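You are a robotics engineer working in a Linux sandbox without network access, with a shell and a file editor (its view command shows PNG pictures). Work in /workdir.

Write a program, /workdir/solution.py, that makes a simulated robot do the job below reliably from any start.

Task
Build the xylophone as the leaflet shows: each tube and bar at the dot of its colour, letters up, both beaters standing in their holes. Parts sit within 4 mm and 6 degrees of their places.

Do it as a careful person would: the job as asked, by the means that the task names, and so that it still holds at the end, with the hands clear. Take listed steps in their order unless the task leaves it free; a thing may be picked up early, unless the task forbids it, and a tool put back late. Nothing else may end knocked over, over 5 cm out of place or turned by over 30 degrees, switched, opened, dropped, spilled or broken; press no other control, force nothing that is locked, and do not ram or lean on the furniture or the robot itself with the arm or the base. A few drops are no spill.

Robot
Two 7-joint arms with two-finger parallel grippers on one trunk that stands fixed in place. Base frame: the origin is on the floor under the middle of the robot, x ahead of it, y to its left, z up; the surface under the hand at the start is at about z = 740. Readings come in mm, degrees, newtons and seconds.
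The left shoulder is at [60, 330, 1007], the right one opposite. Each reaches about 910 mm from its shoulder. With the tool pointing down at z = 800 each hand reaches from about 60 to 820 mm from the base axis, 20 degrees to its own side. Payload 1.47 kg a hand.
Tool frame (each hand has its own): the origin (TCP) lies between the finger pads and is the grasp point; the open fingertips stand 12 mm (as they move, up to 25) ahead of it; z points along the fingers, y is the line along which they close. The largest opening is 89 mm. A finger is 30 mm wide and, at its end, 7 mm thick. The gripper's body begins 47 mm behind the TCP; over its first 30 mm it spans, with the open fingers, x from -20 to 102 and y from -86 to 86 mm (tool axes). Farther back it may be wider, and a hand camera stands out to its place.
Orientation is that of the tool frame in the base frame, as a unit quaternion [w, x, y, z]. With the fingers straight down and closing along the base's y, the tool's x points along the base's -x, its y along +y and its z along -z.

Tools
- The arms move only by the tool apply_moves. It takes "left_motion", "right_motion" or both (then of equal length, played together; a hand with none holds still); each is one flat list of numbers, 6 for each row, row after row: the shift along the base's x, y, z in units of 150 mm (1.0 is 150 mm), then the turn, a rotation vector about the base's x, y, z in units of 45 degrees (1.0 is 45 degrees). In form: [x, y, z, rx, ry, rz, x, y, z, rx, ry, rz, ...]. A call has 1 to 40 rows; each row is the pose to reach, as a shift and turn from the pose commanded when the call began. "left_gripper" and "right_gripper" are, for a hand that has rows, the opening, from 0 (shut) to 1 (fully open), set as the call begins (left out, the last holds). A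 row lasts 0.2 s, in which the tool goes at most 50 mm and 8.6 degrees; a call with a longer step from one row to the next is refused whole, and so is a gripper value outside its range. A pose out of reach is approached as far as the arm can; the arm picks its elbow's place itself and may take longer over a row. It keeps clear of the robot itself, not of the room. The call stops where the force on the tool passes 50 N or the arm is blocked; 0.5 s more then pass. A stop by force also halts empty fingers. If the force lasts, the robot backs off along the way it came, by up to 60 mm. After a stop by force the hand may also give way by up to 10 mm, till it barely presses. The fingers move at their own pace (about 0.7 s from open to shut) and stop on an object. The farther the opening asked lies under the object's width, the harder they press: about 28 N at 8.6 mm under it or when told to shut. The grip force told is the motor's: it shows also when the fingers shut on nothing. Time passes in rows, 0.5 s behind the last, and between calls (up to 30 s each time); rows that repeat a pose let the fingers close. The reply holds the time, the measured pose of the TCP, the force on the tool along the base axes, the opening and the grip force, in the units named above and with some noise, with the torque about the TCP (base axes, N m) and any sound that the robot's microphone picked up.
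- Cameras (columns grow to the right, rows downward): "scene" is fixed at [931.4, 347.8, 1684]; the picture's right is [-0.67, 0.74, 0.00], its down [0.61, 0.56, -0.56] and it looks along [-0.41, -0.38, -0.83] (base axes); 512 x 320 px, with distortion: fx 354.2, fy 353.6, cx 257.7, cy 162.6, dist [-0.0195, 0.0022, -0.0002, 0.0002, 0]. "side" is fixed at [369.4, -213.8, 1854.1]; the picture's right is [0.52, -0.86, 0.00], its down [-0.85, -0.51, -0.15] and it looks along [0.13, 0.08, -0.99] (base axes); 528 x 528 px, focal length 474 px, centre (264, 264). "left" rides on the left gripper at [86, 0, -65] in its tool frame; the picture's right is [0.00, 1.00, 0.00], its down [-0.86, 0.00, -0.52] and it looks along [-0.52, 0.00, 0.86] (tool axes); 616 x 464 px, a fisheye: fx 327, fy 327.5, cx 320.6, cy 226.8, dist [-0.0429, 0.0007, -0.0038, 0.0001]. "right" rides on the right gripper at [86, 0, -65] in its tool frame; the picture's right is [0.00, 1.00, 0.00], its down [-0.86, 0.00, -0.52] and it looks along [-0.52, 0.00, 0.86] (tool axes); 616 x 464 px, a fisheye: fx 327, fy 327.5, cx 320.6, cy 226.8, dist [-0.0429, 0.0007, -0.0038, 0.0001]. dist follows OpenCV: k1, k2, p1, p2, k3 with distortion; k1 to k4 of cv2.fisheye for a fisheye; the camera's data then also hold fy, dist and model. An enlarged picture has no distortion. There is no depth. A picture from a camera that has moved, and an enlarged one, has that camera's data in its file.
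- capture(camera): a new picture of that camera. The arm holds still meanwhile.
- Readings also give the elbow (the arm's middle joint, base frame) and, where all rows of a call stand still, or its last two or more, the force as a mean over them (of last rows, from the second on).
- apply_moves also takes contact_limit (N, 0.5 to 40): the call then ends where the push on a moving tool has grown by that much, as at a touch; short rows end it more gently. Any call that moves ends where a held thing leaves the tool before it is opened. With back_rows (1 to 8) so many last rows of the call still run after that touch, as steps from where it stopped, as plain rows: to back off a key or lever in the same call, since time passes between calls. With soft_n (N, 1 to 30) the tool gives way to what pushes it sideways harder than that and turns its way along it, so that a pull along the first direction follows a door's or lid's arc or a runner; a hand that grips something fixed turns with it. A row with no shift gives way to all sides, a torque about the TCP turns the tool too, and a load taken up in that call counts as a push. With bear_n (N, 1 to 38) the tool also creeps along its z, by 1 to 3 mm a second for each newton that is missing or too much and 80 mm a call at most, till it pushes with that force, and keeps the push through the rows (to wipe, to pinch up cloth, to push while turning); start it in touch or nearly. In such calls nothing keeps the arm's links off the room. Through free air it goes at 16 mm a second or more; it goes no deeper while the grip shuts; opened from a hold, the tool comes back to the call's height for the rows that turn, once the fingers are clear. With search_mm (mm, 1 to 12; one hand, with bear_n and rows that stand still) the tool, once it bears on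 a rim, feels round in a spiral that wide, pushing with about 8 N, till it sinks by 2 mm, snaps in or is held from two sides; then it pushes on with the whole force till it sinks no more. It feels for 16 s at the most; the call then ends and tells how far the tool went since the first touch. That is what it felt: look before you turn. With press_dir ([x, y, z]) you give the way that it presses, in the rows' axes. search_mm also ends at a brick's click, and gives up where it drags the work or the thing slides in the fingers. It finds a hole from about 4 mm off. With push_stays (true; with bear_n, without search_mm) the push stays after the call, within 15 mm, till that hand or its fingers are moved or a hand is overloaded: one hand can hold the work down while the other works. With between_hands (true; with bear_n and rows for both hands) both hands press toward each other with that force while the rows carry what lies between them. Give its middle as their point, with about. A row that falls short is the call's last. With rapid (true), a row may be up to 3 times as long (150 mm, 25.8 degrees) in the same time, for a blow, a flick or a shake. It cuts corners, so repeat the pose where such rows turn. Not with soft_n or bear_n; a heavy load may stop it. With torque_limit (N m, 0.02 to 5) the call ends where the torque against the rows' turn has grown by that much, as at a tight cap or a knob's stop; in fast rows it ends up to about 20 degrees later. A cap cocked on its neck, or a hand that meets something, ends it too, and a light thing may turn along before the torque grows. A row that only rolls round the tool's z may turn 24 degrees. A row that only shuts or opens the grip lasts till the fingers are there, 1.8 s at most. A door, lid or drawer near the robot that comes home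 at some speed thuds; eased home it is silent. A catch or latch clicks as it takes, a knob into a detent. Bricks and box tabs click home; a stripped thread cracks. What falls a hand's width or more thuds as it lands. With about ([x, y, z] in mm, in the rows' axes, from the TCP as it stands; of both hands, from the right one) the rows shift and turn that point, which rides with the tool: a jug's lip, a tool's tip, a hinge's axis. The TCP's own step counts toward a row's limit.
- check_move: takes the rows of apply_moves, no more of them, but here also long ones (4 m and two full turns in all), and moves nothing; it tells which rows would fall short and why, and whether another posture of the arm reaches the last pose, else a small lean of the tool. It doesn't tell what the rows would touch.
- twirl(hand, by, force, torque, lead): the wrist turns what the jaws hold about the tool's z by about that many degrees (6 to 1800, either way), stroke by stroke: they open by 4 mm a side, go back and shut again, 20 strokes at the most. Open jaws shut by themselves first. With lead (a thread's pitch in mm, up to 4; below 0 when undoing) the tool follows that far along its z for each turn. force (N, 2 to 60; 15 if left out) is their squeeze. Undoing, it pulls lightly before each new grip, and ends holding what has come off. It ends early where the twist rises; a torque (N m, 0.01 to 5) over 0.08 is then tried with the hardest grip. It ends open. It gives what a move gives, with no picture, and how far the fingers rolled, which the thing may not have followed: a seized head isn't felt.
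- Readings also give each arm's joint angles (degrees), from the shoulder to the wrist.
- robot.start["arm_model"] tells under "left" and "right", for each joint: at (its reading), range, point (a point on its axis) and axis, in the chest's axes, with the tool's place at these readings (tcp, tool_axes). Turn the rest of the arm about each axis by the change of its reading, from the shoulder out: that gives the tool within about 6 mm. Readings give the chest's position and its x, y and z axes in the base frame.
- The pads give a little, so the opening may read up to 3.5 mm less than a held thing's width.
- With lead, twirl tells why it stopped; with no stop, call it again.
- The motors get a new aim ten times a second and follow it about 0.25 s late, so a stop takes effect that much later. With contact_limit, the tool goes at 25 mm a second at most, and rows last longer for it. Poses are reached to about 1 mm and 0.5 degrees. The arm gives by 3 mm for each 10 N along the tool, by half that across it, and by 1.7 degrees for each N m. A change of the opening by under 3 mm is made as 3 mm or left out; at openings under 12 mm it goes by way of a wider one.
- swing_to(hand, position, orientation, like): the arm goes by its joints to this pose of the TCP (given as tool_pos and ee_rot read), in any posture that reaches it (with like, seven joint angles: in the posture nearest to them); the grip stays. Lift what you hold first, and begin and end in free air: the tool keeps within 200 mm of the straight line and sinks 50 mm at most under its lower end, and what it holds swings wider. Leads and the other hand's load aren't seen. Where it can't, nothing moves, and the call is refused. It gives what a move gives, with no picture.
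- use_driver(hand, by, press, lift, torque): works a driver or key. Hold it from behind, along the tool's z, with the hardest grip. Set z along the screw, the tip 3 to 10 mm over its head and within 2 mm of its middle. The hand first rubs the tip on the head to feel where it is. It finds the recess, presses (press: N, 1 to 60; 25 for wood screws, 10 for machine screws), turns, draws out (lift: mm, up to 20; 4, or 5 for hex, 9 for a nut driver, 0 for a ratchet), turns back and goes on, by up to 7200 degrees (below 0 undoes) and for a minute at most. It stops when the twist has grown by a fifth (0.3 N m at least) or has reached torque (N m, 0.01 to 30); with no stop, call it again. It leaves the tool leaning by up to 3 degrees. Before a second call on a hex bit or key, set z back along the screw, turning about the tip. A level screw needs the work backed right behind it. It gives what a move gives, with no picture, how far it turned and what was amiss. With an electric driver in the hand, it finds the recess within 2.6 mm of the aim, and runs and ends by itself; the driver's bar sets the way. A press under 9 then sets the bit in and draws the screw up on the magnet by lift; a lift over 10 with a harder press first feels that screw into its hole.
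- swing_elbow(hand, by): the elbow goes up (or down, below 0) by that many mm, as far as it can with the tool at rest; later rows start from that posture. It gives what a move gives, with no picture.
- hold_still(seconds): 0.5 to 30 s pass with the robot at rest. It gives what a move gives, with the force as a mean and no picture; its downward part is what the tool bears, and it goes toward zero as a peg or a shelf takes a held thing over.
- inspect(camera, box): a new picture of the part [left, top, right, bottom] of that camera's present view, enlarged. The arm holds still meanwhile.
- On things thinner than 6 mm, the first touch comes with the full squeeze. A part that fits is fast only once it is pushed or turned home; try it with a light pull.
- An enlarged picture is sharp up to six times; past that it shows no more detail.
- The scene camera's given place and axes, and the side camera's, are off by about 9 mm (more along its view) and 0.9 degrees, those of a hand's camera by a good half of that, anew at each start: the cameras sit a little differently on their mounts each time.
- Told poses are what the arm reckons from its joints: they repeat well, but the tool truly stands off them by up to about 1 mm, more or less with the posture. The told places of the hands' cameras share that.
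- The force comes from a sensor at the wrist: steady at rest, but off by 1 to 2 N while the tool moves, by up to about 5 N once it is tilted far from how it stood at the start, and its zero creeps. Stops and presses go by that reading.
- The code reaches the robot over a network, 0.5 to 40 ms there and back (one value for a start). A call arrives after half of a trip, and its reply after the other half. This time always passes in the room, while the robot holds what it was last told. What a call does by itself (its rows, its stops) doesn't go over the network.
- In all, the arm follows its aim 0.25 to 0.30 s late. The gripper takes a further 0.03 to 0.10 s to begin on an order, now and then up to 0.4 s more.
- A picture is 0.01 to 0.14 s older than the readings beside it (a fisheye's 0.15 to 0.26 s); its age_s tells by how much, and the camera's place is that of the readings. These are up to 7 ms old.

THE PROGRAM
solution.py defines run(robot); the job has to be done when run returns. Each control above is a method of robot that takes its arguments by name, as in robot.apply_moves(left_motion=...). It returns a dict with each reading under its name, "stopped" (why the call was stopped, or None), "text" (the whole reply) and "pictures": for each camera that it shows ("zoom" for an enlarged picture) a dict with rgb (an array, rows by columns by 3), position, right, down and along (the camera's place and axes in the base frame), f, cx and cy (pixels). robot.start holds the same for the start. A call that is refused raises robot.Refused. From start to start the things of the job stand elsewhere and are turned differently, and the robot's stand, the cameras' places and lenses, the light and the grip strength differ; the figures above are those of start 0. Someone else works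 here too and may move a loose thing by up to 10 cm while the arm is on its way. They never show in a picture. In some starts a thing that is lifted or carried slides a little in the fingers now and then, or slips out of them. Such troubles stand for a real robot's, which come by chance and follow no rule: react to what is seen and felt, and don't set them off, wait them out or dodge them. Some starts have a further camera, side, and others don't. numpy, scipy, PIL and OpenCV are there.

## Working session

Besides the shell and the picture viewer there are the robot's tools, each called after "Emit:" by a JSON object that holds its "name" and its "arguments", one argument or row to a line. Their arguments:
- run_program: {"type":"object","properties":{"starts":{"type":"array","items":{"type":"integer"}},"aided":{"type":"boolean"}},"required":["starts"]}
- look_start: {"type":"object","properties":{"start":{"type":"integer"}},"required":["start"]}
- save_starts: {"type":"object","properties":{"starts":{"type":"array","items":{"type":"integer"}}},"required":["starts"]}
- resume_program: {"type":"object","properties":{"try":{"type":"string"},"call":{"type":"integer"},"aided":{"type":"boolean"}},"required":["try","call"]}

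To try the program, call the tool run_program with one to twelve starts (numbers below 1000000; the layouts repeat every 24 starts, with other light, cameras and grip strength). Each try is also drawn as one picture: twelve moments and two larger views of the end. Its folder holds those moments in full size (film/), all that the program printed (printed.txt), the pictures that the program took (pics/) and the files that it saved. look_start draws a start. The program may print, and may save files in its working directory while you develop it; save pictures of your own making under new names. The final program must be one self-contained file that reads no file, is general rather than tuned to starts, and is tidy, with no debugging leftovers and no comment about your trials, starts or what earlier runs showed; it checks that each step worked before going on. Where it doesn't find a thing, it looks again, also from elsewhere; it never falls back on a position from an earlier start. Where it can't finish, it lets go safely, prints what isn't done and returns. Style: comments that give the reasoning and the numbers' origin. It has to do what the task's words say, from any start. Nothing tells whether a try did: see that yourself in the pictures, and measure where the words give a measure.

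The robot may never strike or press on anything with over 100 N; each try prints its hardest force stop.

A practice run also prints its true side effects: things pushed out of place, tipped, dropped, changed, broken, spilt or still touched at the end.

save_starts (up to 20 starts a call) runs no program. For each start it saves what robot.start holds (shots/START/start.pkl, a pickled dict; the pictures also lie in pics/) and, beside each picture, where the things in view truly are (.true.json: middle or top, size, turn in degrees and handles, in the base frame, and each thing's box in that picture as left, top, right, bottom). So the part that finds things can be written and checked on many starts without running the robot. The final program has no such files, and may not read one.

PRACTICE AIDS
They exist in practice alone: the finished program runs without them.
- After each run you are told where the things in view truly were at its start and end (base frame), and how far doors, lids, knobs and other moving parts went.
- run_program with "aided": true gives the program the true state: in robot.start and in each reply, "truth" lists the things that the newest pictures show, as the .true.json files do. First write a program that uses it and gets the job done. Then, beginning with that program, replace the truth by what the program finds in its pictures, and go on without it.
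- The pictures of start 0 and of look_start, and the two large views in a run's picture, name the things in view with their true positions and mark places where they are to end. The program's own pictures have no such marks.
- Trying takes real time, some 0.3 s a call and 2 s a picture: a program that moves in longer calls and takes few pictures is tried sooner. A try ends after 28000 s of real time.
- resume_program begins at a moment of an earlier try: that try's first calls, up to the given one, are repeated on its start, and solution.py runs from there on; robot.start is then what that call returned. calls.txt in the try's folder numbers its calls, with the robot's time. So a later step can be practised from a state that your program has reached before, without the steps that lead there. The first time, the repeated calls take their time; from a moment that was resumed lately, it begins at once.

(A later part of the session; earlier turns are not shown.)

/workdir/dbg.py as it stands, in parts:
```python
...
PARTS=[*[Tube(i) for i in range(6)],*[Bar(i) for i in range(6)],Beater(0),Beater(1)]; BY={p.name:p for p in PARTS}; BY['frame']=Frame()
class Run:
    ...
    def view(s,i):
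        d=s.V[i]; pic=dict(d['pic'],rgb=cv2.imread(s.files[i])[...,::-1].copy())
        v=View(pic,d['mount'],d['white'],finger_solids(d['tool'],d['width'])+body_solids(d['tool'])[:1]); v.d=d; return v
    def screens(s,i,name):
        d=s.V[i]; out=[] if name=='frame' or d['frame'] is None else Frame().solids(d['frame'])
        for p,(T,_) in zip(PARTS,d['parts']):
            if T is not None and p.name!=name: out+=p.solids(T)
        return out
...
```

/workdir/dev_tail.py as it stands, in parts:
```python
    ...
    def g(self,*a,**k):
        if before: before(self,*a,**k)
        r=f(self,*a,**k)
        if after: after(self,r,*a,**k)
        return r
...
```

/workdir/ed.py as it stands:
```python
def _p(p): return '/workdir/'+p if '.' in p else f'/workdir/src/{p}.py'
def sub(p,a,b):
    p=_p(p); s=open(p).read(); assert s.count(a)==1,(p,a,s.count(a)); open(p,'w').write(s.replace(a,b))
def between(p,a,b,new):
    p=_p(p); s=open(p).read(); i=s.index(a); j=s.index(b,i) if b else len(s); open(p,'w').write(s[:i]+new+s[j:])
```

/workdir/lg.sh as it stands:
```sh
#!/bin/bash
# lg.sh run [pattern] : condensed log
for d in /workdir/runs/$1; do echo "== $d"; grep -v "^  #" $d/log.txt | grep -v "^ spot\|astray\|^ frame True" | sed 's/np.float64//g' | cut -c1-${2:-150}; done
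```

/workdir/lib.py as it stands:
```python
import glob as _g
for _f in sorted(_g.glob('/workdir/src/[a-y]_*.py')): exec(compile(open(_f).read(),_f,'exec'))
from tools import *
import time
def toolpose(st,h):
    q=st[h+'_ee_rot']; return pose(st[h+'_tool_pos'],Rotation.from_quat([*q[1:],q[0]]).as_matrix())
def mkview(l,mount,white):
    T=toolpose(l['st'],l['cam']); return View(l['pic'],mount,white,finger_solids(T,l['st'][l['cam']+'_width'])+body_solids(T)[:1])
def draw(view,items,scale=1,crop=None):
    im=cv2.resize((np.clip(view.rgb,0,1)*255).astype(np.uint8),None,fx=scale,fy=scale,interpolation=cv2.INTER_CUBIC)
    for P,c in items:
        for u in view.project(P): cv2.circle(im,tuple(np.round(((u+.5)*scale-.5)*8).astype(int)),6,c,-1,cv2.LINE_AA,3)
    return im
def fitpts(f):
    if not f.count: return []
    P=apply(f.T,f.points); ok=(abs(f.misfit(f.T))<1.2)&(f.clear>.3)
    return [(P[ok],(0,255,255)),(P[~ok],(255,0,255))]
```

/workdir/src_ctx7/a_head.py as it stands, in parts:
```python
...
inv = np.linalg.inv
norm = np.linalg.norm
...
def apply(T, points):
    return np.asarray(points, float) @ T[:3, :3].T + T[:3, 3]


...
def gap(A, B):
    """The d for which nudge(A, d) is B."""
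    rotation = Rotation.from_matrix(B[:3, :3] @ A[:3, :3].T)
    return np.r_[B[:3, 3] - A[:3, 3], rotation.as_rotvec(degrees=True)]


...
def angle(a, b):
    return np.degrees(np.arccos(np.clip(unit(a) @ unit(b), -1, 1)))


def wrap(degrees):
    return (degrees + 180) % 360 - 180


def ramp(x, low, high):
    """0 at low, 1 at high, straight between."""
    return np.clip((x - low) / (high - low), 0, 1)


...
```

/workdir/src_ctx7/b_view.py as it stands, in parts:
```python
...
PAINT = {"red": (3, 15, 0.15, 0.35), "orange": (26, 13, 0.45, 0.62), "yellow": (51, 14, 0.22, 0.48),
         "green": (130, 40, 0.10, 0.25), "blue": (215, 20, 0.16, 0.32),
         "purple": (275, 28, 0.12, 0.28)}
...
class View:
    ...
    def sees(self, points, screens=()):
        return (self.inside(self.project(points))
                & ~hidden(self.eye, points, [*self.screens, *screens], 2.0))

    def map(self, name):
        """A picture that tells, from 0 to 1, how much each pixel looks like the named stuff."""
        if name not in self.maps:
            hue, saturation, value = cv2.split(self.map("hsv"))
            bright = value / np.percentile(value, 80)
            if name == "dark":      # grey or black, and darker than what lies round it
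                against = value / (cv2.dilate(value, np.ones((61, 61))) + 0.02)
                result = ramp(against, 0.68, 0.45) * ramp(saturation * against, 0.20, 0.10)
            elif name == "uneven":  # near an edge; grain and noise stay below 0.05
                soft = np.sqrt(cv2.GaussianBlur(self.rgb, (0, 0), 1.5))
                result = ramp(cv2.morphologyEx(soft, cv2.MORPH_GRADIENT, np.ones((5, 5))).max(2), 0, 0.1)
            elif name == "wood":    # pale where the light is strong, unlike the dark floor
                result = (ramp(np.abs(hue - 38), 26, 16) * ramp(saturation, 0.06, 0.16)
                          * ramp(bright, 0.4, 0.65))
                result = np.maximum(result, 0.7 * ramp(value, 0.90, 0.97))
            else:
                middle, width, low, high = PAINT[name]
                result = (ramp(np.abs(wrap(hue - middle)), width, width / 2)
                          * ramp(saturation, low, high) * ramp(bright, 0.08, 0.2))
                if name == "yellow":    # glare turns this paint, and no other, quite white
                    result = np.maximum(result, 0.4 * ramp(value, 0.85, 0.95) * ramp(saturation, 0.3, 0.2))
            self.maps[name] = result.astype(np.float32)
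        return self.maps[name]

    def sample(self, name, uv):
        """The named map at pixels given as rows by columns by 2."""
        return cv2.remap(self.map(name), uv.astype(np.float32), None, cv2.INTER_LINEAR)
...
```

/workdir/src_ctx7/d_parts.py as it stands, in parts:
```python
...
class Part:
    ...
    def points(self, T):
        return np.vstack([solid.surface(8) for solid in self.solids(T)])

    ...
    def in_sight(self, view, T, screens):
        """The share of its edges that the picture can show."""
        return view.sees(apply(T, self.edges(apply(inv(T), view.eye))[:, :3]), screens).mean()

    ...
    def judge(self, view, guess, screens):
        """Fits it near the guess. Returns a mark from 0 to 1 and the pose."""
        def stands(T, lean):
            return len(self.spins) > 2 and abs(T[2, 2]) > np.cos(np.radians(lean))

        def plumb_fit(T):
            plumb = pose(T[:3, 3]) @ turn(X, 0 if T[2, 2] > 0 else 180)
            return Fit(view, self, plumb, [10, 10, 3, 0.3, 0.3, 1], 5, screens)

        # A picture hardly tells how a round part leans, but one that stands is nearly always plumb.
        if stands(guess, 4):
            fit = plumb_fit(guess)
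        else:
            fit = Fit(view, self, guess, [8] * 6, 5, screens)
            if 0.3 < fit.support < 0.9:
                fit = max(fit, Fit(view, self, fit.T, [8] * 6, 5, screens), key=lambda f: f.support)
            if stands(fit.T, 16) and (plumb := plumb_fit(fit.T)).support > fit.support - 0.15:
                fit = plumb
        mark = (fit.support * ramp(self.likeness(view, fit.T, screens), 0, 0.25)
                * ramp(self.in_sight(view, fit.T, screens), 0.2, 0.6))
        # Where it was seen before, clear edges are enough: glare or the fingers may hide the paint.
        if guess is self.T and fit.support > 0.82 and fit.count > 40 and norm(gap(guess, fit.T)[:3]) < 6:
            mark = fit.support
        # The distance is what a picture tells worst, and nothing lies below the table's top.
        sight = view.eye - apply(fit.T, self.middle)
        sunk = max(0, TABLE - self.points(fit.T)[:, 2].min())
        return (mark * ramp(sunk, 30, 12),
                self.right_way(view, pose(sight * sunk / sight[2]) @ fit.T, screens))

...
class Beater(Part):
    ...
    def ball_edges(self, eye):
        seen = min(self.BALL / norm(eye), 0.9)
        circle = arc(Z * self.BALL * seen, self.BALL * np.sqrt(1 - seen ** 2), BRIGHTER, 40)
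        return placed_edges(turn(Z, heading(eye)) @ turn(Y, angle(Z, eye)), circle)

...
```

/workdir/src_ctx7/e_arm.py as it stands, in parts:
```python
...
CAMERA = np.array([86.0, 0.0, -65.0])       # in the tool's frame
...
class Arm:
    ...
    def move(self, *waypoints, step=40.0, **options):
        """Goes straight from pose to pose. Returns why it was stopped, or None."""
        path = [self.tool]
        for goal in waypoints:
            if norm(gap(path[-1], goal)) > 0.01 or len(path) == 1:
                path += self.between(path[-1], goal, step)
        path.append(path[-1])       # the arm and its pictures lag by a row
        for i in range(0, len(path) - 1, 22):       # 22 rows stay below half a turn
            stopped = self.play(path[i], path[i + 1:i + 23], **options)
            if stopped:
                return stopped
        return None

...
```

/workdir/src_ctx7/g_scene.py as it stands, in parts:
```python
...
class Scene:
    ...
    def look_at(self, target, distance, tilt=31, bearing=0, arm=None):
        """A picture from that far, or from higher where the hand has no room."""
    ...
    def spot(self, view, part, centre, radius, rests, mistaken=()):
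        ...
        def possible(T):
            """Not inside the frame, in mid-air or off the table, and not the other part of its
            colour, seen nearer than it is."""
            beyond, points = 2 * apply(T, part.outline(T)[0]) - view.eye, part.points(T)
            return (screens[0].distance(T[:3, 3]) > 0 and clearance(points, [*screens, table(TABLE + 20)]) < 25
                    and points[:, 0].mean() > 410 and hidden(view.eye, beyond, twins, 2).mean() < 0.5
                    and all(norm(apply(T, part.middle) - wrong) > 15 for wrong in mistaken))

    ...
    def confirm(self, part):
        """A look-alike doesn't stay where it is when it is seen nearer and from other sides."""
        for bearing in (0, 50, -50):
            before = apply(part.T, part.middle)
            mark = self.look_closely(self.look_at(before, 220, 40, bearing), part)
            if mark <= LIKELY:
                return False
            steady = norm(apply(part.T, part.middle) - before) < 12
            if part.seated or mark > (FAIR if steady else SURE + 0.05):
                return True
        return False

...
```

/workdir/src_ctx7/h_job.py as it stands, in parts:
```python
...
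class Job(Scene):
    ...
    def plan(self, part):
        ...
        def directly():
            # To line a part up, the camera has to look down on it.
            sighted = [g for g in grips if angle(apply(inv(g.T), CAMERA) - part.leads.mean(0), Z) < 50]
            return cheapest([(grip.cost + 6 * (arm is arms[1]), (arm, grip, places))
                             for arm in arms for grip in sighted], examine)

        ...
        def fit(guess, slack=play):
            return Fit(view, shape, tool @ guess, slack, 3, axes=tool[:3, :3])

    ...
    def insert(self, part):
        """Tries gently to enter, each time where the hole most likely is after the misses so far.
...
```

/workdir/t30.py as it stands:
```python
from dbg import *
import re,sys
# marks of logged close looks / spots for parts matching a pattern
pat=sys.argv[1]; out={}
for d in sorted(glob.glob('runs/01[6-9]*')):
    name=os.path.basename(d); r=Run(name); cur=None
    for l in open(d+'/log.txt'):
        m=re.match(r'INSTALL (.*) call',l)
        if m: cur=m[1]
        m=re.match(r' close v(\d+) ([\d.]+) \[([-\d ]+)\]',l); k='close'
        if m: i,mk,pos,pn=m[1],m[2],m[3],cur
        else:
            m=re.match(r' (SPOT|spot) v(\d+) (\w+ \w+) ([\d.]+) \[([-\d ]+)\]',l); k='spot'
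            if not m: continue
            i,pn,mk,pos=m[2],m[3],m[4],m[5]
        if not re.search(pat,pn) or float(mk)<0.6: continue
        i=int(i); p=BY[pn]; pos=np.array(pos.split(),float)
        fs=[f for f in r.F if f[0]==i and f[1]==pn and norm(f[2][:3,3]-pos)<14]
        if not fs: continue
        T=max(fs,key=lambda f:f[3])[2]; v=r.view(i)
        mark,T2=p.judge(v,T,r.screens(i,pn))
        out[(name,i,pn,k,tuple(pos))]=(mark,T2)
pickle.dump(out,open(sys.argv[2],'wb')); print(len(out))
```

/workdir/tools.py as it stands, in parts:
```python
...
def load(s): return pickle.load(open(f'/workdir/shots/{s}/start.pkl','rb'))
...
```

```bash
cd /workdir; cat moved.py | head -30; ./lg.sh 019_start58 140 | awk '/INSTALL beater 1/{f=1} f' | head -150
```

```text
from dbg import *
for d in sorted(glob.glob('runs/'+sys.argv[1])):
    r=Run(os.path.basename(d)); out=[]
    end=[i for i,v in enumerate(r.V) if v.get('block') or v['grip']]; e=end[0] if end else 14
    for k,p in enumerate(PARTS):
        T0=r.V[e]['parts'][k][0]
        if T0 is None: out.append(f'{p.name} unseen'); continue
        for i,v in enumerate(r.V[e:],e):
            T=v['parts'][k][0]
            if T is None: break
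            if norm((T-T0)[:3,3])>9: out.append(f'{p.name} v{i} {np.round((T-T0)[:3,3])}'); break
    print(d,out)
INSTALL beater 1 call 484 cpu 453
 close v105 0.96 [710 241 917] err[-1 -1 0] tilt0/0
 PICK 3.0 l az30 tilt61 lean-0 open 40 direct
   TEXT ['heard: thud']
INJECT at [677 98 1071]
SETBACK #496 injected drop
 SPOT v107 beater 1 0.58 [925 203 782] err[289 -91 -60] tilt87/2
 SPOT v108 beater 1 0.91 [665 315 754] err[-40 -33 -7] tilt162/2
 close v109 0.85 [668 308 752] err[-1 -1 -13] tilt87/86
 close v110 0.74 [666 308 768] err[-8 -1 7] tilt90/86
 close v111 0.66 [667 311 765] err[-10 12 44] tilt120/86
 close v112 0.89 [668 310 769] err[-1 1 3] tilt87/86
 close v113 0.32 False 
 SPOT v114 beater 1 0.89 [666 309 752] err[-1 1 -13] tilt87/86
 close v115 0.9 [668 308 752] err[0 -1 -13] tilt87/86
 close v116 0.52 False 
 SPOT v117 beater 1 0.88 [667 310 752] err[0 1 -13] tilt87/86
 close v118 0.9 [669 308 752] err[0 -1 -13] tilt87/86
 close v119 0.95 [666 309 768] err[-1 0 2] tilt86/86
 close v120 0.92 [667 308 768] err[0 0 3] tilt87/86
 DRAG 7.2 l az96 tilt31 lean0 [-46 14 0]
 close v121 0.82 [645 310 767] err[-1 -1 2] tilt87/86
 close v122 0.88 [645 310 768] err[-1 0 6] tilt89/86
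 close v123 0.89 [645 309 767] err[-1 -1 4] tilt88/86
 close v124 0.9 [645 310 768] err[-1 0 5] tilt89/86
 PICK 10.0 l az85 tilt-27 lean15 open 23 direct
 grip v125 0.94/40 best0.94 [0.2 1.5 0.6 0 0 0] err[-4 2 1] tilt0/2
 tip v126 [0 0 0 0 0 0] sup 0.54 socket 0.00 [0 0] err[-4 2 1] tilt0/2
 grip v127 0.95/40 best0.95 [0.2 0.2 0 0 0 0] err[-4 2 1] tilt0/2
 tip v128 [0 0 0 0 0 0] sup 0.50 socket 0.00 [0 0] err[-4 2 1] tilt0/2
 peck MISS az-78 tilt61 lean-0
 grip v129 0.98/40 best0.98 [0 0 0 0 0 0] err[-3 3 1] tilt0/1
 tip v130 [0 0 0 0 0 0] sup 0.47 socket 0.00 [0 0] err[-3 3 1] tilt0/1
 grip v131 0.93/40 best0.93 [0 0 0 0 0 0] err[-4 2 1] tilt0/2
 tip v132 [0 0 0 0 0 0] sup 0.50 socket 0.00 [0 0] err[-4 2 1] tilt0/2
 peck MISS az-77 tilt61 lean-0
 grip v133 0.95/40 best0.95 [0.3 -0.3 0.1 0 0 0] err[-3 2 1] tilt0/1
 tip v134 [0 0 0 0 0 0] sup 0.50 socket 0.00 [0 0] err[-3 2 1] tilt0/1
 grip v135 0.98/40 best0.98 [-0.3 -0.1 0.1 0 0 0] err[-3 2 1] tilt0/1
 tip v136 [0 0 0 0 0 0] sup 0.47 socket 0.00 [0 0] err[-3 2 1] tilt0/1
 peck MISS az-77 tilt61 lean0
 grip v137 0.95/40 best0.95 [0.1 -0.3 -0.1 0 0 0] err[-1 2 1] tilt0/1
 tip v138 [0 0 0 0 3.4 0] sup 0.95 socket 0.00 [0 0] err[0 -3 1] tilt4/1
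 grip v139 0.95/40 best0.98 [0.1 0 0.1 0 0 0] err[0 -3 1] tilt0/3
 tip v140 [0 0 0 -0.1 -1.3 -0.2] sup 0.84 socket 0.00 [0 0] err[-1 -1 1] tilt1/3
 peck MISS az-77 tilt59 lean-0
 grip v141 0.88/40 best0.88 [-0.2 0 0 0 0 0] err[-2 -1 1] tilt0/2
 tip v142 [0 0 0 -0.2 -22.7 -0.5] sup 0.58 socket 0.00 [0 0] err[-9 29 7] tilt23/2
SETBACK #615 it can't be put there as it is held
 grip v143 0.14/40 best0.99 [1.7 0.1 3.8 0 0 0] err[1 -4 22] tilt87/72
 let go [517 -44 763] tilt 87
 close v145 1.0 [515 -42 752] err[-2 1 0] tilt87/87
 close v146 0.99 [516 -42 752] err[0 0 0] tilt87/87
 PICK 10.1 l az89 tilt-17 lean-0 open 23 direct
 grip v147 0.98/40 best0.98 [-0.1 1.1 -1.9 0 0 0] err[-2 -1 0] tilt0/0
 tip v148 [0 0 0 0.1 0.3 0.2] sup 0.87 socket 0.00 [0 0] err[-1 0 0] tilt0/0
 grip v149 1.00/40 best1.00 [-0.1 -0.1 -0.2 0 0 0] err[-2 -1 0] tilt0/0
 tip v150 [0 0 0 0 -0.1 0] sup 0.95 socket 0.00 [0 0] err[-2 0 0] tilt0/0
 peck in az-2 tilt70 lean-0
 let go [681 -184 963] tilt 0
 CHECK-NO v151 beater 1 0.0 [0 0 0 0 0 0] err[-2 0 -33] tilt0/0
SETBACK #651 it isn't seen in its place
 close v153 0.04 False 
 SPOT v154 beater 1 1.0 [685 -186 962] err[1 -1 -1] tilt0/2
 CHECK v155 beater 1 1.0 [4.1 -4.1 -2 0 0 0] err[2 -1 -2] tilt0/2
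 close v155 0.92 [682 -182 963] err[-2 3 0] tilt0/2
INSTALL beater 2 call 668 cpu 540
 close v156 0.7 [711 326 918] err[0 2 0] tilt0/2
 PICK 1.1 l az-30 tilt24 lean-0 open 40 direct
INJECT at [696 268 995]
SETBACK #679 injected drop
 SPOT v158 beater 2 0.89 [692 152 752] err[-1 0 0] tilt87/87
 close v159 0.84 [691 152 752] err[-1 -1 0] tilt87/87
 close v160 0.35 False 
 SPOT v161 beater 2 0.86 [692 152 752] err[0 0 0] tilt87/87
 close v162 0.86 [691 153 752] err[-2 0 0] tilt87/87
 close v163 0.75 [690 153 752] err[-138 -72 0] tilt87/87
 close v164 0.2 False 
 SPOT v165 beater 2 0.91 [692 153 752] err[-1 1 0] tilt87/87
 close v166 0.94 [692 152 752] err[-1 0 0] tilt87/87
 close v167 0.49 False 
 SPOT v168 beater 2 0.85 [692 152 752] err[-1 0 0] tilt87/87
 close v169 0.91 [692 152 752] err[-1 0 0] tilt87/87
 close v170 0.36 False 
 SPOT v171 beater 2 0.89 [693 153 752] err[0 1 0] tilt87/87
 close v172 0.91 [692 152 752] err[-1 0 0] tilt87/87
 close v173 0.39 False 
 SPOT v174 beater 2 0.85 [692 153 752] err[-1 1 0] tilt87/87
 close v175 0.89 [692 153 752] err[-1 1 0] tilt87/87
 close v176 0.83 [691 153 752] err[-2 0 0] tilt87/87
 DRAG 14.0 l az-44 tilt31 lean0 [18 8 0]
 close v177 0.23 False 
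 SPOT v178 beater 2 0.89 [700 153 752] err[0 0 0] tilt87/87
 close v179 0.87 [698 153 752] err[-1 0 0] tilt87/87
 close v180 0.29 False 
 SPOT v181 beater 2 0.84 [699 153 752] err[-1 0 0] tilt87/87
 close v182 0.88 [698 152 752] err[-2 0 0] tilt87/87
 close v183 0.43 False 
 SPOT v184 beater 2 0.88 [699 153 752] err[-1 0 0] tilt87/87
 close v185 0.81 [698 152 752] err[-1 -1 0] tilt87/87
 close v186 0.47 False 
 SPOT v187 beater 2 0.84 [698 153 752] err[-1 1 0] tilt87/87
 close v188 0.87 [698 152 752] err[-1 0 0] tilt87/87
 close v189 0.37 False 
 SPOT v190 beater 2 0.86 [699 153 752] err[-1 0 0] tilt87/87
 close v191 0.82 [698 152 752] err[-2 -1 0] tilt87/87
 close v192 0.47 False 
 SPOT v193 beater 2 0.87 [699 153 752] err[-1 0 0] tilt87/87
 close v194 0.9 [698 152 752] err[-2 0 0] tilt87/87
 close v195 0.48 False 
 SPOT v196 beater 2 0.86 [698 153 752] err[-1 0 0] tilt87/87
 close v197 0.91 [698 152 752] err[-2 0 0] tilt87/87
 close v198 0.54 False 
SETBACK #853 it couldn't be seen clearly
 SPOT v200 beater 2 0.84 [699 153 752] err[-1 0 0] tilt87/87
 close v201 0.87 [699 152 752] err[-1 0 0] tilt87/87
 close v202 0.47 False 
 SPOT v203 beater 2 0.88 [699 153 752] err[-1 0 0] tilt87/87
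 close v204 0.9 [698 152 752] err[-2 0 0] tilt87/87
 close v205 0.54 False 
 SPOT v206 beater 2 0.84 [699 153 752] err[-1 0 0] tilt87/87
 close v207 0.91 [698 152 752] err[-2 -1 0] tilt87/87
 close v208 0.44 False 
 SPOT v209 beater 2 0.88 [699 153 752] err[-1 0 0] tilt87/87
 close v210 0.88 [698 150 752] err[-2 -2 0] tilt87/87
 close v211 0.16 False 
 SPOT v212 beater 2 0.86 [699 153 752] err[-1 0 0] tilt87/87
 close v213 0.89 [698 152 752] err[-2 0 0] tilt87/87
 close v214 0.36 False 
 SPOT v215 beater 2 0.88 [699 153 752] err[-1 0 0] tilt87/87
 close v216 0.89 [699 152 752] err[-1 -1 0] tilt87/87
 close v217 0.52 False 
 SPOT v218 beater 2 0.86 [699 153 752] err[-1 0 0] tilt87/87
 close v219 0.93 [698 153 752] err[-1 0 0] tilt87/87
 close v220 0.25 False 
 SPOT v221 beater 2 0.88 [699 153 752] err[-1 0 0] tilt87/87
 close v222 0.83 [698 152 752] err[-2 0 0] tilt87/87
 close v223 0.34 False 
SETBACK #955 it couldn't be seen clearly
 SPOT v225 beater 2 0.92 [699 152 752] err[-1 0 0] tilt87/87
 close v226 0.88 [698 152 752] err[-2 0 0] tilt87/87
 close v227 0.18 False 
 SPOT v228 beater 2 0.86 [699 153 752] err[-1 0 0] tilt87/87
 close v229 0.9 [698 152 752] err[-2 0 0] tilt87/87
 close v230 0.49 False 
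 SPOT v231 beater 2 0.86 [699 152 752] err[-1 0 0] tilt87/87
 close v232 0.87 [699 153 752] err[-1 0 0] tilt87/87
 close v233 0.2 False 
 SPOT v234 beater 2 0.88 [699 153 752] err[-1 0 0] tilt87/87
 close v235 0.88 [699 152 752] err[-1 -1 0] tilt87/87
```

```bash
cd /workdir; cat t10.py; cat t5.py | head -30; python3 moved.py '01[67]*' | cut -c1-250
```

```text
# kinematic multi-step test: random falls, hugging walls half of the time
from t5 import *
import collections
def plot(J,p,txt):
    im=np.full((300,500,3),40,np.uint8)
    def px(P): return np.stack([250-P[:,1]*.5,(900-P[:,0])*.5],1).astype(int)
    for s in J.solids(p)+J.board: cv2.polylines(im,[cv2.convexHull(px(s.surface(10)))],True,(200,200,200))
    for s in p.solids(p.T): cv2.polylines(im,[cv2.convexHull(px(s.surface(10)))],True,(255,80,0))
    cv2.putText(im,txt,(4,14),0,.45,(255,255,0)); return im
def settle(p,T):
    c=apply(T,p.middle)
    if isinstance(p,Bar):
        A=np.eye(4) if T[2,2]>0 else turn(Y,180); yaw=heading(T[:3,1])-90
    else:
        A=np.eye(4) if T[2,2]>.95 else p.attitudes[1]; yaw=heading(T[:3,2])
    return pose((*c[:2],0))@turn(Z,yaw)@p.resting(A,TABLE)
def onboard(J,p,T):
    return raised(T,15) if J.board[0].distance(np.r_[p.points(T).mean(0)[:2],745])<0 else T
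def case(seed,kinds):
    rng=np.random.default_rng(seed)
    s=int(rng.integers(24)); J=setup(s); k={'t':rng.integers(0,6),'b':rng.integers(6,12),'m':rng.integers(12,14)}[kinds[rng.integers(len(kinds))]]
    for p in J.parts[:k]: p.T=J.frame.T@p.place; p.seated=True
    p=J.parts[k]; T0=p.T
    if T0 is None: return None
    hug=rng.random()<.5; wall=rng.random()<.5 or 5<k<12
    A=(p.attitudes[1] if rng.random()<.9 or k>11 else p.attitudes[2]) if p not in J.bars else [np.eye(4),np.eye(4),turn(Y,90),turn(Y,180)][rng.integers(4)]
    for _ in range(5000):
        xy=T0[:3,3]+(J.frame.T[:3,3]-T0[:3,3])*rng.uniform(0,1)+rng.normal(0,50,3)
        p.T=pose((*xy[:2],0))@turn(Z,rng.uniform(0,360))@p.resting(A,TABLE)
        p.T=onboard(J,p,p.T); P=p.points(p.T)
        if clearance(P,J.solids(p)+J.board)>-.1 and P[:,0].min()>430 and P[:,0].max()<830 and (not hug or np.mean(np.sort((J.solids()[0] if wall else J.board[0]).distance(P))[:len(P)//3])<14): return s,J,p
if __name__=='__main__':
  ims=[]; res=[]; t0=time.time(); seed=int(sys.argv[1])
  while time.time()-t0<float(sys.argv[3]) and len(ims)<9:
    seed+=1; c=case(seed,sys.argv[2])
    if not c: continue
    s,J,p=c; seq=''; t1=time.time()
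    for _ in range(7):
        keep=p.T
        try: pl=J.plan(p)
        except Setback: seq+='!'; p.T=keep; break
        if pl.grip and not pl.stands: seq+='P'; break
        if pl.grip:
            seq+='S'; T0=p.T; p.T=None; arm=pl.arm; arm.readings[arm.side+'_tool_pos']=pl.tool[:3,3]; arm.readings[arm.side+'_ee_rot']=kin.R2q(pl.tool[:3,:3])
            put=best_put(arm,pl.tool,p,pl.grip,pl.stands,J.obstacles(p)); p.T=onboard(J,p,settle(p,put.goal)) if put else T0; p.stood.append(apply(p.T,p.middle)); seq+='' if put else '?'
        else: seq+='D'; p.stood.append(apply(p.T,p.middle)); p.T=pose(pl.drag)@p.T
    res.append(seq)
    if seq[-1]!='P' or len(seq)>4: ims.append(plot(J,p,f'{seed} {p.name} {seq} z{p.T[2,2]:.1f}')); print(seed,p.name,seq,round(time.time()-t1),flush=True)
  print(collections.Counter(res))
  if ims: sheet(ims,3,'a'+sys.argv[2])
from lib import *
import sys
import kin
class FakeRobot:
    def __init__(s,st): s.start=st
def setup(s):
    st=load(s); J=Job(FakeRobot(st)); t=truth(s); f=t['xylophone frame']; J.frame.T=pose((*f['centre'][:2],DECK))@turn(Z,f['yaw'])
    for p in J.tubes:
        q=t.get(p.stuff+' resonator'); p.T=pose((*q['centre'][:2],q['foot_top_z'][1])) if q else None
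    for p in J.bars:
        q=t.get(p.stuff+' bar')
        if q:
            R=turn(Z,q['yaw'])
            if q['tilt']>10: R=turn(Y,q['tilt'])@R
            p.T=pose(q['centre'])@R@pose(Z*7)
    for p,q in zip(J.beaters,[v for k,v in t.items() if 'beater' in k][:2]): p.T=pose((*q['centre'][:2],918))
    a,b=sorted((p.T[:2,3] for p in J.beaters),key=lambda q:-q[1]); J.block,J.board=([x] for x in Board().solids(pose((*(a+b)/2,TABLE))@turn(Z,heading(b-a)+90)))
    J.even[:]=40
    for a in (J.left,J.right): a.readings[a.side+'_tool_pos']=a.home[:3,3]; a.readings[a.side+'_ee_rot']=kin.R2q(a.home[:3,:3])
    return J
def show(J,p):
    try: pl=J.plan(p)
    except Setback: return 'NONE'
    T=pl.tool
    return f"{'S' if pl.stands else '' if pl.grip else 'DRAG'}{pl.cost:.1f}{pl.arm.side[0]}:t{np.degrees(np.arctan2(T[2,0],-T[2,2])):.0f}"+(f"l{np.degrees(np.arcsin(T[2,1])):.0f}" if abs(T[2,1])>.05 else '')
if __name__=='__main__':
  fall='fall' in sys.argv; rng=np.random.default_rng(0)
  for s in [int(a) for a in sys.argv[1:] if a!='fall']:
    J=setup(s); out=[]; t0=time.time()
    for p in J.parts:
runs/016_start24 []
runs/016_start25 ['orange bar v51 [11.  3. -2.]', 'blue bar v71 [-10.   3.  -1.]']
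runs/016_start30 []
runs/016_start34 ['orange bar v62 [ 18.  -0. -13.]', 'green bar v62 [-14.   3.  -3.]', 'blue bar v71 [-12.   0.  -0.]', 'purple bar v71 [-11.   1.  -1.]']
runs/016_start35 []
runs/016_start39 []
runs/016_start45 []
runs/016_start47 []
runs/017_start26 []
runs/017_start36 []
runs/017_start37 []
runs/017_start38 ['orange bar v48 [28.  1. -7.]', 'green bar v82 [-0. -9.  7.]', 'blue bar v92 [-12.  -7.   1.]', 'purple bar v101 [-11. -19.   1.]']
runs/017_start43 []
runs/017_start59 []
```

```bash
cd /workdir; ./lg.sh 019_start58 140 | awk '/INSTALL beater 2/{f=1} f' | grep -v "^ close\|^ SPOT" | head -50; grep -n "didn't meet" -B6 runs/019_start58/log.txt | cut -c1-190 | head -40
```

```text
INSTALL beater 2 call 668 cpu 540
 PICK 1.1 l az-30 tilt24 lean-0 open 40 direct
INJECT at [696 268 995]
SETBACK #679 injected drop
 DRAG 14.0 l az-44 tilt31 lean0 [18 8 0]
SETBACK #853 it couldn't be seen clearly
SETBACK #955 it couldn't be seen clearly
 DRAG 17.8 l az1 tilt31 lean0 [84 -33 0]
SETBACK #1048 the fingertips didn't meet it
 DRAG 17.9 l az30 tilt31 lean0 [83 -35 0]
SETBACK #1113 the fingertips didn't meet it
SETBACK #1191 it couldn't be seen clearly
SETBACK #1293 it couldn't be seen clearly
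SETBACK #1395 it couldn't be seen clearly
 CHECK v331 red bar 0.98 [0.4 0 0.7 -0.7 -0.7 -0.4] err[-1 -1 1] tilt1/0
 CHECK v331 orange bar 0.88 [-0.4 -0.3 -0.4 0.2 0.5 0] err[-1 0 0] tilt1/0
 CHECK v331 yellow bar 1.0 [0.1 -0.9 -0.3 -0.2 0 -0.2] err[-2 0 0] tilt0/0
 CHECK v332 green bar 1.0 [0.2 -1.2 1.7 -0.4 -0.3 0] err[-1 0 2] tilt0/0
 CHECK v332 blue bar 0.99 [1.3 -0.3 -0.1 -0.1 -0.1 -0.5] err[-1 0 0] tilt0/0
 CHECK v332 purple bar 1.0 [0 0.1 -1.5 0.3 0.8 -0.9] err[-3 0 -2] tilt1/0
 CHECK v333 beater 1 0.98 [3.9 -4.3 -1.3 0 0 0] err[2 -2 -1] tilt0/2
INSTALL beater 2 call 1415 cpu 1606
 DRAG 18.4 l az-29 tilt31 lean22 [84 -32 0]
SETBACK #1505 the fingertips didn't meet it
 DRAG 18.3 l az-29 tilt31 lean22 [84 -33 0]
SETBACK #1578 the fingertips didn't meet it
 DRAG 18.4 l az-30 tilt31 lean22 [83 -34 0]
SETBACK #1651 the fingertips didn't meet it
SETBACK #1745 it couldn't be seen clearly
 DRAG 17.7 l az30 tilt31 lean0 [83 -35 0]
SETBACK #1814 the fingertips didn't meet it
 DRAG 17.8 l az29 tilt31 lean0 [83 -36 0]
SETBACK #1863 the fingertips didn't meet it
SETBACK #1957 it couldn't be seen clearly
SETBACK #2059 it couldn't be seen clearly
SETBACK #2161 it couldn't be seen clearly
 CHECK v514 red bar 0.99 [0.4 -0.1 0.7 -0.6 -0.8 -0.4] err[-1 0 1] tilt1/0
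 CHECK v514 orange bar 0.88 [-0.5 -0.4 -0.1 0.1 0.4 0] err[-1 0 0] tilt0/0
 CHECK v514 yellow bar 1.0 [0.2 -0.9 -0.2 -0.6 0.2 -0.4] err[-2 0 0] tilt1/0
 CHECK v515 green bar 1.0 [0.3 -1.1 1.6 -0.3 -0.3 0] err[-1 0 2] tilt0/0
 CHECK v515 blue bar 0.98 [0.3 0 -1.7 0.6 -0.5 -0.7] err[-2 0 -2] tilt1/0
 CHECK v515 purple bar 1.0 [0.1 0.1 -1.4 0.2 0.9 -1] err[-2 -1 -1] tilt1/0
 CHECK v516 beater 1 0.95 [3.9 -4.2 -1.2 0 0 0] err[2 -2 -1] tilt0/2
END call 2183 cpu 2642
1503- spot v245 beater 2 0.0 False 
1504- close v245 0.66 [699 153 754] err[-51 -78 84] tilt165/87
1505- DRAG 17.8 l az1 tilt31 lean0 [84 -33 0]
1506-  #1046 l apply n3 {'left_gripper': 0.0} [699.2, 75.9, 988.5] F [-0.5, 0.2, -1.3] w 0.0 q [-1, 27, 32, 91, -41, 42, 50] t 2492.5 
1507-  #1047 l apply n3  [700.2, 75.4, 942.1] F [-0.2, 0.1, -1.1] w 0.0 q [0, 29, 29, 94, -45, 37, 55] t 2493.7 
1508-  #1048 l apply n15 {'contact_limit': 5} [700.9, 76.2, 914.2] F [-0.6, 0.1, -1.0] w 0.0 q [0, 32, 27, 95, -47, 34, 56] t 2497.2 
1509:SETBACK #1048 the fingertips didn't meet it
--
1591- spot v260 beater 2 0.78 [699 153 754] err[-25 -46 80] tilt155/87
1592- close v260 0.78 [699 153 754] err[-25 -46 80] tilt155/87
1593- DRAG 17.9 l az30 tilt31 lean0 [83 -35 0]
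1594-  #1111 l apply n3 {'left_gripper': 0.0} [697.8, 86.9, 994.0] F [-0.6, 0.1, -1.2] w 0.0 q [31, 29, -4, 80, -28, 56, 70] t 2704.2 
1595-  #1112 l apply n3  [699.1, 87.0, 947.9] F [-0.8, 0.1, -1.2] w 0.0 q [32, 31, -6, 85, -30, 50, 74] t 2705.4 
1596-  #1113 l apply n15 {'contact_limit': 5} [699.1, 86.4, 920.7] F [-0.8, 0.0, -1.3] w 0.0 q [32, 33, -6, 86, -31, 47, 75] t 2708.9 
1597:SETBACK #1113 the fingertips didn't meet it
--
2126-  #1502 VIEW 355
2127- close v355 0.84 [700 152 755] err[-22 -51 80] tilt155/87
2128- DRAG 18.4 l az-29 tilt31 lean22 [84 -32 0]
2129-  #1503 l apply n3 {'left_gripper': 0.0} [712.9, 99.2, 985.7] F [-0.8, -0.3, -1.5] w 0.0 q [12, 26, 0, 88, 39, 44, -33] t 3745.3 
2130-  #1504 l apply n3  [706.2, 82.3, 942.9] F [-0.7, -0.3, -1.5] w 0.0 q [13, 28, 2, 92, 41, 38, -35] t 3746.4 
2131-  #1505 l apply n15 {'contact_limit': 5} [705.2, 78.6, 915.9] F [-0.7, -0.3, -1.3] w 0.0 q [13, 30, 4, 93, 43, 35, -38] t 3750.0 
2132:SETBACK #1505 the fingertips didn't meet it
--
2224- spot v372 beater 2 0.0 False 
2225- close v372 0.7 [700 152 760] err[-55 -59 92] tilt180/87
2226- DRAG 18.3 l az-29 tilt31 lean22 [84 -33 0]
2227-  #1576 l apply n3 {'left_gripper': 0.0} [712.8, 98.2, 985.7] F [-0.6, -0.8, -1.4] w 0.0 q [12, 26, 1, 89, 39, 44, -33] t 3924.2 
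2228-  #1577 l apply n3  [705.8, 82.6, 948.7] F [-0.6, -0.8, -1.3] w 0.0 q [13, 28, 2, 92, 41, 39, -35] t 3925.4 
2229-  #1578 l apply n15 {'contact_limit': 5} [704.3, 78.5, 921.3] F [-0.6, -0.7, -1.3] w 0.0 q [13, 30, 3, 93, 42, 36, -37] t 3928.9 
2230:SETBACK #1578 the fingertips didn't meet it
--
2321-  #1648 VIEW 389
2322- close v389 0.94 [700 153 754] err[-39 -71 83] tilt165/87
2323- DRAG 18.4 l az-30 tilt31 lean22 [83 -34 0]
2324-  #1649 l apply n3 {'left_gripper': 0.0} [712.8, 100.3, 986.0] F [-0.6, -0.7, -1.5] w 0.0 q [10, 26, 3, 88, 38, 44, -33] t 4103.3 
2325-  #1650 l apply n3  [704.7, 85.7, 943.3] F [-0.4, -0.7, -1.5] w 0.0 q [10, 28, 5, 93, 40, 38, -36] t 4104.6 
2326-  #1651 l apply n15 {'contact_limit': 5} [702.8, 81.3, 916.2] F [-0.5, -0.6, -1.4] w 0.0 q [10, 30, 6, 94, 42, 35, -39] t 4108.1 
2327:SETBACK #1651 the fingertips didn't meet it
--
```

```bash
cd /workdir; export OMP_NUM_THREADS=1; cat > t31.py <<'E'
from dbg import *
import re,sys,collections
res=collections.defaultdict(list)
for d in sorted(glob.glob('runs/01[6-9]*')):
    name=os.path.basename(d); r=Run(name); cur=None
    for l in open(d+'/log.txt'):
        m=re.match(r'INSTALL (.*) call',l)
        if m: cur=m[1]
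        m=re.match(r' close v(\d+) ([\d.]+) ',l)
        if not m: continue
        i=int(m[1]); k=[p.name for p in PARTS].index(cur); T=r.V[i]['parts'][k][0]; p=PARTS[k]
        if T is None or r.V[i]['width']>85 or (name=='019_start58' and i>200): continue
        v=r.view(i); sc=r.screens(i,cur)
        s=p.in_sight(v,T,sc)
        if k>11: s=min(s,v.sees(apply(T,p.ball_edges(apply(inv(T),v.eye))[:,:3]),sc).mean())
        res[type(p).__name__].append((s,float(m[2])))
for k,x in res.items():
    x=np.array(x); print(k,len(x))
    for a,b in ((0,.3),(.3,.5),(.5,.6),(.6,.7),(.7,.8),(.8,1.01)):
        y=x[(x[:,0]>=a)&(x[:,0]<b),1]; print('  ',a,b,len(y),'marks<.6:',(y<.6).sum(),'<.8:',(y<.8).sum())
E
python3 t31.py
```

```text
Tube 220
   0 0.3 4 marks<.6: 4 <.8: 4
   0.3 0.5 0 marks<.6: 0 <.8: 0
   0.5 0.6 0 marks<.6: 0 <.8: 0
   0.6 0.7 2 marks<.6: 0 <.8: 0
   0.7 0.8 0 marks<.6: 0 <.8: 0
   0.8 1.01 214 marks<.6: 22 <.8: 34
Bar 368
   0 0.3 0 marks<.6: 0 <.8: 0
   0.3 0.5 14 marks<.6: 4 <.8: 4
   0.5 0.6 9 marks<.6: 0 <.8: 0
   0.6 0.7 10 marks<.6: 0 <.8: 0
   0.7 0.8 25 marks<.6: 1 <.8: 1
   0.8 1.01 310 marks<.6: 8 <.8: 15
Beater 176
   0 0.3 2 marks<.6: 0 <.8: 2
   0.3 0.5 7 marks<.6: 2 <.8: 5
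   0.5 0.6 6 marks<.6: 2 <.8: 2
   0.6 0.7 10 marks<.6: 8 <.8: 9
   0.7 0.8 9 marks<.6: 5 <.8: 6
   0.8 1.01 142 marks<.6: 13 <.8: 33
```

```bash
cd /workdir; export OMP_NUM_THREADS=1; cat > /tmp/e.py <<'E'
import sys; sys.path.insert(0,'/workdir')
from ed import *
sub('b_view','''                middle, width, low, high = PAINT[name]
                result = (ramp(np.abs(wrap(hue - middle)), width, width / 2)
                          * ramp(saturation, low, high) * ramp(bright, 0.08, 0.2))
                if name == "yellow":    # glare turns this paint, and no other, quite white
                    result = np.maximum(result, 0.4 * ramp(value, 0.85, 0.95) * ramp(saturation, 0.3, 0.2))
''','''                middle, width, low, high = PAINT[name]
                suits, glare = ramp(np.abs(wrap(hue - middle)), width, width / 2), 0
                if name == "yellow":    # glare turns this paint quite white
                    glare = 0.4 * ramp(value, 0.85, 0.95) * ramp(saturation, 0.3, 0.2)
                if name == "orange":    # and this one pale, but brighter than any wood
                    glare = 0.5 * suits * ramp(value, 0.8, 0.9) * ramp(bright, 1.25, 1.45)
                    # In the shade, wood reaches a saturation of 0.75 and the paint 0.85 and more.
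                    saturation = saturation - 0.25 * ramp(bright, 1.0, 0.65)
                result = np.maximum(glare, suits * ramp(saturation, low, high) * ramp(bright, 0.08, 0.2))
''')
sub('d_parts','norm(gap(guess, fit.T)[:3]) < 6:','norm(gap(guess, fit.T)[:3]) < 10:')
sub('g_scene','self.look_at(before, 220, 40, bearing)','self.look_at(before, 220, 47, bearing)')
sub('g_scene','and points[:, 0].mean() > 410 and','and 410 < points[:, 0].mean() < 900 and')
sub('e_arm','path.append(path[-1])       # the arm and its pictures lag by a row','path += path[-1:] * 2       # the arm and its pictures lag by up to 0.55 s')
sub('h_job','''            # To line a part up, the camera has to look down on it.
            sighted = [g for g in grips if angle(apply(inv(g.T), CAMERA) - part.leads.mean(0), Z) < 50]
''','''            # To line a part up, the camera has to look down on it, and between the fingers.
            sighted = [g for g in grips if g.span > 10
                       and angle(apply(inv(g.T), CAMERA) - part.leads.mean(0), Z) < 50]
''')
E
python3 /tmp/e.py; (python3 t30.py orange new.pkl; python3 - <<'E'
import pickle,numpy as np
a=pickle.load(open('old.pkl','rb')); b=pickle.load(open('new.pkl','rb'))
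up=[];dn=[]
for k in a:
    d=b[k][0]-a[k][0]
    if abs(d)>.04: print(k[0][:3]+k[0][9:],*k[1:4],np.array(k[4]),round(a[k][0],2),round(b[k][0],2))
E
) > o1.txt & python3 t10.py 100 m 200 > o2.txt; wait; cat o1.txt o2.txt
```

```text
401
01625 18 orange tube close [495. 246. 823.] 0.91 0.99
01625 53 orange bar spot [ 824. -468.  766.] 0.72 0.08
01625 56 orange bar spot [ 818. -459.  797.] 0.76 0.01
01625 59 orange bar spot [ 792. -389.  759.] 0.85 0.8
01625 59 orange bar close [ 792. -389.  759.] 0.85 0.8
01630 12 orange tube spot [494. 147. 814.] 0.99 0.91
01630 24 orange tube spot [475.  12. 757.] 0.61 0.56
01630 24 orange tube close [473.   3. 749.] 0.61 0.56
01630 67 orange bar close [ 757. -332.  768.] 0.82 0.9
01630 71 orange bar spot [646.  61. 870.] 0.89 0.97
01630 71 orange bar close [640.  61. 872.] 0.89 0.97
01630 175 orange bar close [641.  62. 872.] 0.88 0.96
01630 177 orange bar spot [641.  63. 873.] 0.9 0.99
01634 12 orange tube spot [486. 144. 815.] 0.95 0.87
01635 11 orange tube spot [641. 282. 816.] 0.87 0.83
01635 12 orange tube spot [643. 281. 815.] 0.89 0.84
01635 116 orange bar close [568.  25. 873.] 0.93 0.97
01635 132 orange bar spot [560.  42. 878.] 0.66 0.95
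01635 132 orange bar close [560.  42. 878.] 0.66 0.95
01635 135 orange bar spot [561.  46. 872.] 0.91 0.96
01635 135 orange bar close [561.  46. 872.] 0.91 0.96
01635 139 orange bar spot [561.  46. 872.] 0.91 0.95
01635 139 orange bar close [561.  46. 872.] 0.91 0.95
01635 141 orange bar spot [561.  46. 873.] 0.92 0.97
01635 141 orange bar close [561.  46. 873.] 0.92 0.97
01635 143 orange bar spot [560.  45. 872.] 0.92 0.96
01635 143 orange bar close [560.  45. 872.] 0.92 0.96
01635 145 orange bar spot [561.  44. 872.] 0.93 0.98
01635 145 orange bar close [561.  44. 872.] 0.93 0.98
01645 143 orange bar close [ 756. -331.  766.] 0.95 1.0
01647 108 orange bar spot [519. 195. 850.] 0.79 0.0
01647 109 orange bar spot [628.  75. 853.] 0.82 0.32
01647 109 orange bar close [628.  75. 853.] 0.82 0.32
01726 14 orange tube spot [572. 136. 817.] 0.95 0.9
01738 6 orange bar spot [ 636. -384.  747.] 0.75 0.01
01738 20 orange tube close [684. 343. 821.] 0.83 0.93
01738 74 orange bar close [ 819. -158.  780.] 0.8 0.51
01738 76 orange bar close [ 864. -168.  755.] 0.9 0.98
01738 78 orange bar close [ 846. -175.  755.] 0.62 0.69
01738 80 orange bar close [ 843. -175.  755.] 0.63 0.71
01738 82 orange bar close [ 845. -176.  755.] 0.64 0.69
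01738 122 orange bar close [ 843. -185.  755.] 0.61 0.69
01738 125 orange bar spot [ 807. -419.  884.] 0.69 0.0
01738 126 orange bar spot [ 741. -402.  873.] 0.55 0.0
01738 126 orange bar close [ 741. -402.  873.] 0.55 0.0
01738 128 orange bar spot [ 679. -376.  791.] 0.89 0.0
01738 129 orange bar spot [ 587. -386.  761.] 0.7 0.0
01738 129 orange bar close [ 587. -386.  761.] 0.7 0.0
01738 128 orange bar spot [ 662. -374.  768.] 0.85 0.0
01738 130 orange bar spot [ 602. -391.  752.] 0.73 0.04
01738 130 orange bar close [ 659. -373.  758.] 0.68 0.01
01738 135 orange bar close [ 828. -186.  755.] 0.65 0.73
01738 137 orange bar close [ 829. -186.  756.] 0.63 0.69
01738 140 orange bar spot [ 837. -184.  759.] 0.82 0.91
01738 140 orange bar close [ 837. -184.  759.] 0.82 0.91
01738 142 orange bar close [ 838. -185.  755.] 0.67 0.37
01738 147 orange bar close [ 824. -186.  755.] 0.68 0.75
01738 149 orange bar close [ 824. -185.  755.] 0.63 0.69
01759 13 orange tube spot [641. 281. 817.] 0.92 0.87
01842 13 orange tube spot [330. 302. 784.] 0.61 0.0
01842 14 orange tube spot [489. 183. 817.] 0.91 0.86
01844 15 orange tube spot [524. 443. 773.] 0.72 0.63
01858 14 orange tube spot [485. 146. 817.] 0.98 0.9
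01858 47 orange bar spot [ 730. -124.  862.] 0.91 0.14
01858 47 orange bar spot [ 739. -170.  906.] 0.91 0.12
01858 52 orange bar close [ 810. -366.  755.] 0.9 0.96
01858 56 orange bar spot [ 744. -162.  901.] 0.66 0.19
01858 56 orange bar spot [ 734. -134.  881.] 0.94 0.24
01862 14 orange tube spot [517. 641. 756.] 0.62 0.57
01862 15 orange tube spot [436. 388. 758.] 0.54 0.0
01862 21 orange tube spot [575. 718. 770.] 0.73 0.68
01862 22 orange tube spot [518. 653. 762.] 0.41 0.45
01862 22 orange tube close [577. 716. 767.] 0.63 0.59
01862 24 orange tube spot [685. 278. 767.] 0.82 0.88
01871 55 orange bar spot [534. 220. 886.] 0.7 0.0
01871 56 orange bar spot [577. 106. 868.] 0.74 0.09
01871 56 orange bar close [577. 106. 868.] 0.74 0.09
01871 57 orange bar spot [591.  73. 876.] 0.78 0.28
01871 57 orange bar close [591.  73. 876.] 0.78 0.28
01871 59 orange bar spot [ 370. -162.  780.] 0.7 0.01
01871 60 orange bar spot [ 403. -287.  795.] 0.61 0.17
01871 60 orange bar close [ 403. -287.  795.] 0.61 0.17
01871 59 orange bar spot [416. -97. 863.] 0.66 0.0
01871 62 orange bar spot [441. 198. 836.] 0.8 0.0
01871 62 orange bar spot [449. 155. 902.] 0.64 0.06
01871 64 orange bar spot [569. 116. 907.] 0.77 0.25
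01871 64 orange bar close [569. 116. 907.] 0.77 0.25
01871 65 orange bar spot [589.  66. 776.] 0.34 0.0
01871 65 orange bar close [589.  66. 776.] 0.34 0.0
01958 14 orange tube spot [484. 146. 817.] 0.95 0.88
01958 72 orange bar close [ 821. -374.  756.] 0.91 0.96
01958 75 orange bar spot [444. 243. 833.] 0.84 0.0
01958 76 orange bar spot [548. 122. 842.] 0.67 0.19
01958 76 orange bar close [548. 122. 842.] 0.67 0.19
01958 77 orange bar spot [668. 251. 778.] 0.8 0.16
01958 77 orange bar close [668. 251. 778.] 0.8 0.16
01958 75 orange bar spot [422. 283. 811.] 0.72 0.0
01958 80 orange bar spot [844. -29. 810.] 0.59 0.47
01958 81 orange bar spot [730.  13. 761.] 0.64 0.08
01958 81 orange bar close [730.  13. 761.] 0.64 0.08
01962 6 orange bar spot [ 625. -388.  750.] 0.64 0.21
01962 14 orange tube spot [685. 345. 819.] 0.78 0.86
01962 15 orange tube spot [441. 447. 764.] 0.54 0.0
01962 23 orange tube spot [582. 160. 873.] 0.64 0.04
01962 23 orange tube spot [526.  20. 849.] 0.69 0.26
01962 25 orange tube spot [435.   8. 755.] 0.5 0.0
01962 25 orange tube close [435.   8. 755.] 0.5 0.0
01962 27 orange tube spot [624. 106. 842.] 0.61 0.52
01962 29 orange tube spot [965.  -7. 751.] 0.72 0.62
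01962 31 orange tube spot [949.  10. 743.] 0.54 0.02
01962 31 orange tube close [952.   1. 749.] 0.54 0.02
01962 32 orange tube spot [963.   9. 758.] 0.67 0.32
01962 32 orange tube close [962.   6. 760.] 0.67 0.32
01962 35 orange tube spot [603.  14. 864.] 0.41 0.0
01962 40 orange tube spot [620. -71. 880.] 0.74 0.12
01962 41 orange tube spot [ 543. -124.  756.] 0.56 0.01
01962 41 orange tube close [ 543. -124.  756.] 0.56 0.01
01962 48 orange tube spot [499. -19. 793.] 0.6 0.05
01962 49 orange tube spot [ 450. -102.  758.] 0.54 0.0
01962 49 orange tube close [ 450. -102.  758.] 0.54 0.0
01962 52 orange tube spot [516. 646. 756.] 0.58 0.48
01962 52 orange tube close [516. 646. 756.] 0.58 0.48
01962 54 orange tube spot [516. 727. 756.] 0.65 0.59
01962 54 orange tube close [516. 727. 756.] 0.65 0.59
01962 51 orange tube spot [574. 128. 780.] 0.64 0.09
01962 56 orange tube spot [ 605. -389.  756.] 0.63 0.36
01962 57 orange tube spot [ 639. -386.  754.] 0.65 0.44
01962 57 orange tube close [ 639. -386.  754.] 0.65 0.44
01962 58 orange tube spot [ 680. -383.  755.] 0.63 0.13
01962 58 orange tube close [ 680. -383.  755.] 0.63 0.13
01962 60 orange tube spot [ 611. -117.  755.] 0.61 0.0
01962 62 orange tube spot [781. 121. 849.] 0.82 0.09
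01962 63 orange tube spot [619. 110. 856.] 0.62 0.0
01962 63 orange tube close [619. 110. 856.] 0.62 0.0
01962 62 orange tube spot [715. 130. 854.] 0.75 0.05
01962 65 orange tube spot [668. 104. 854.] 0.47 0.01
01962 65 orange tube close [668. 104. 854.] 0.47 0.01
01962 82 orange tube spot [690. 346. 817.] 0.76 0.8
01962 152 orange bar close [ 814. -159.  762.] 0.83 0.89
01971 34 orange tube close [761. -29. 851.] 0.92 1.0
121 beater 1 ! 3
139 beater 2 ! 3
156 beater 1 DSSSP 7
161 beater 2 DSSSP 7
182 beater 1 ! 3
185 beater 2 DDDDDDD 13
Counter({'SP': 36, 'P': 20, 'SSP': 8, 'DSP': 6, 'DP': 5, '!': 3, 'SSSP': 2, 'DSSSP': 2, 'DSSP': 1, 'DDSP': 1, 'DDDDDDD': 1})
```

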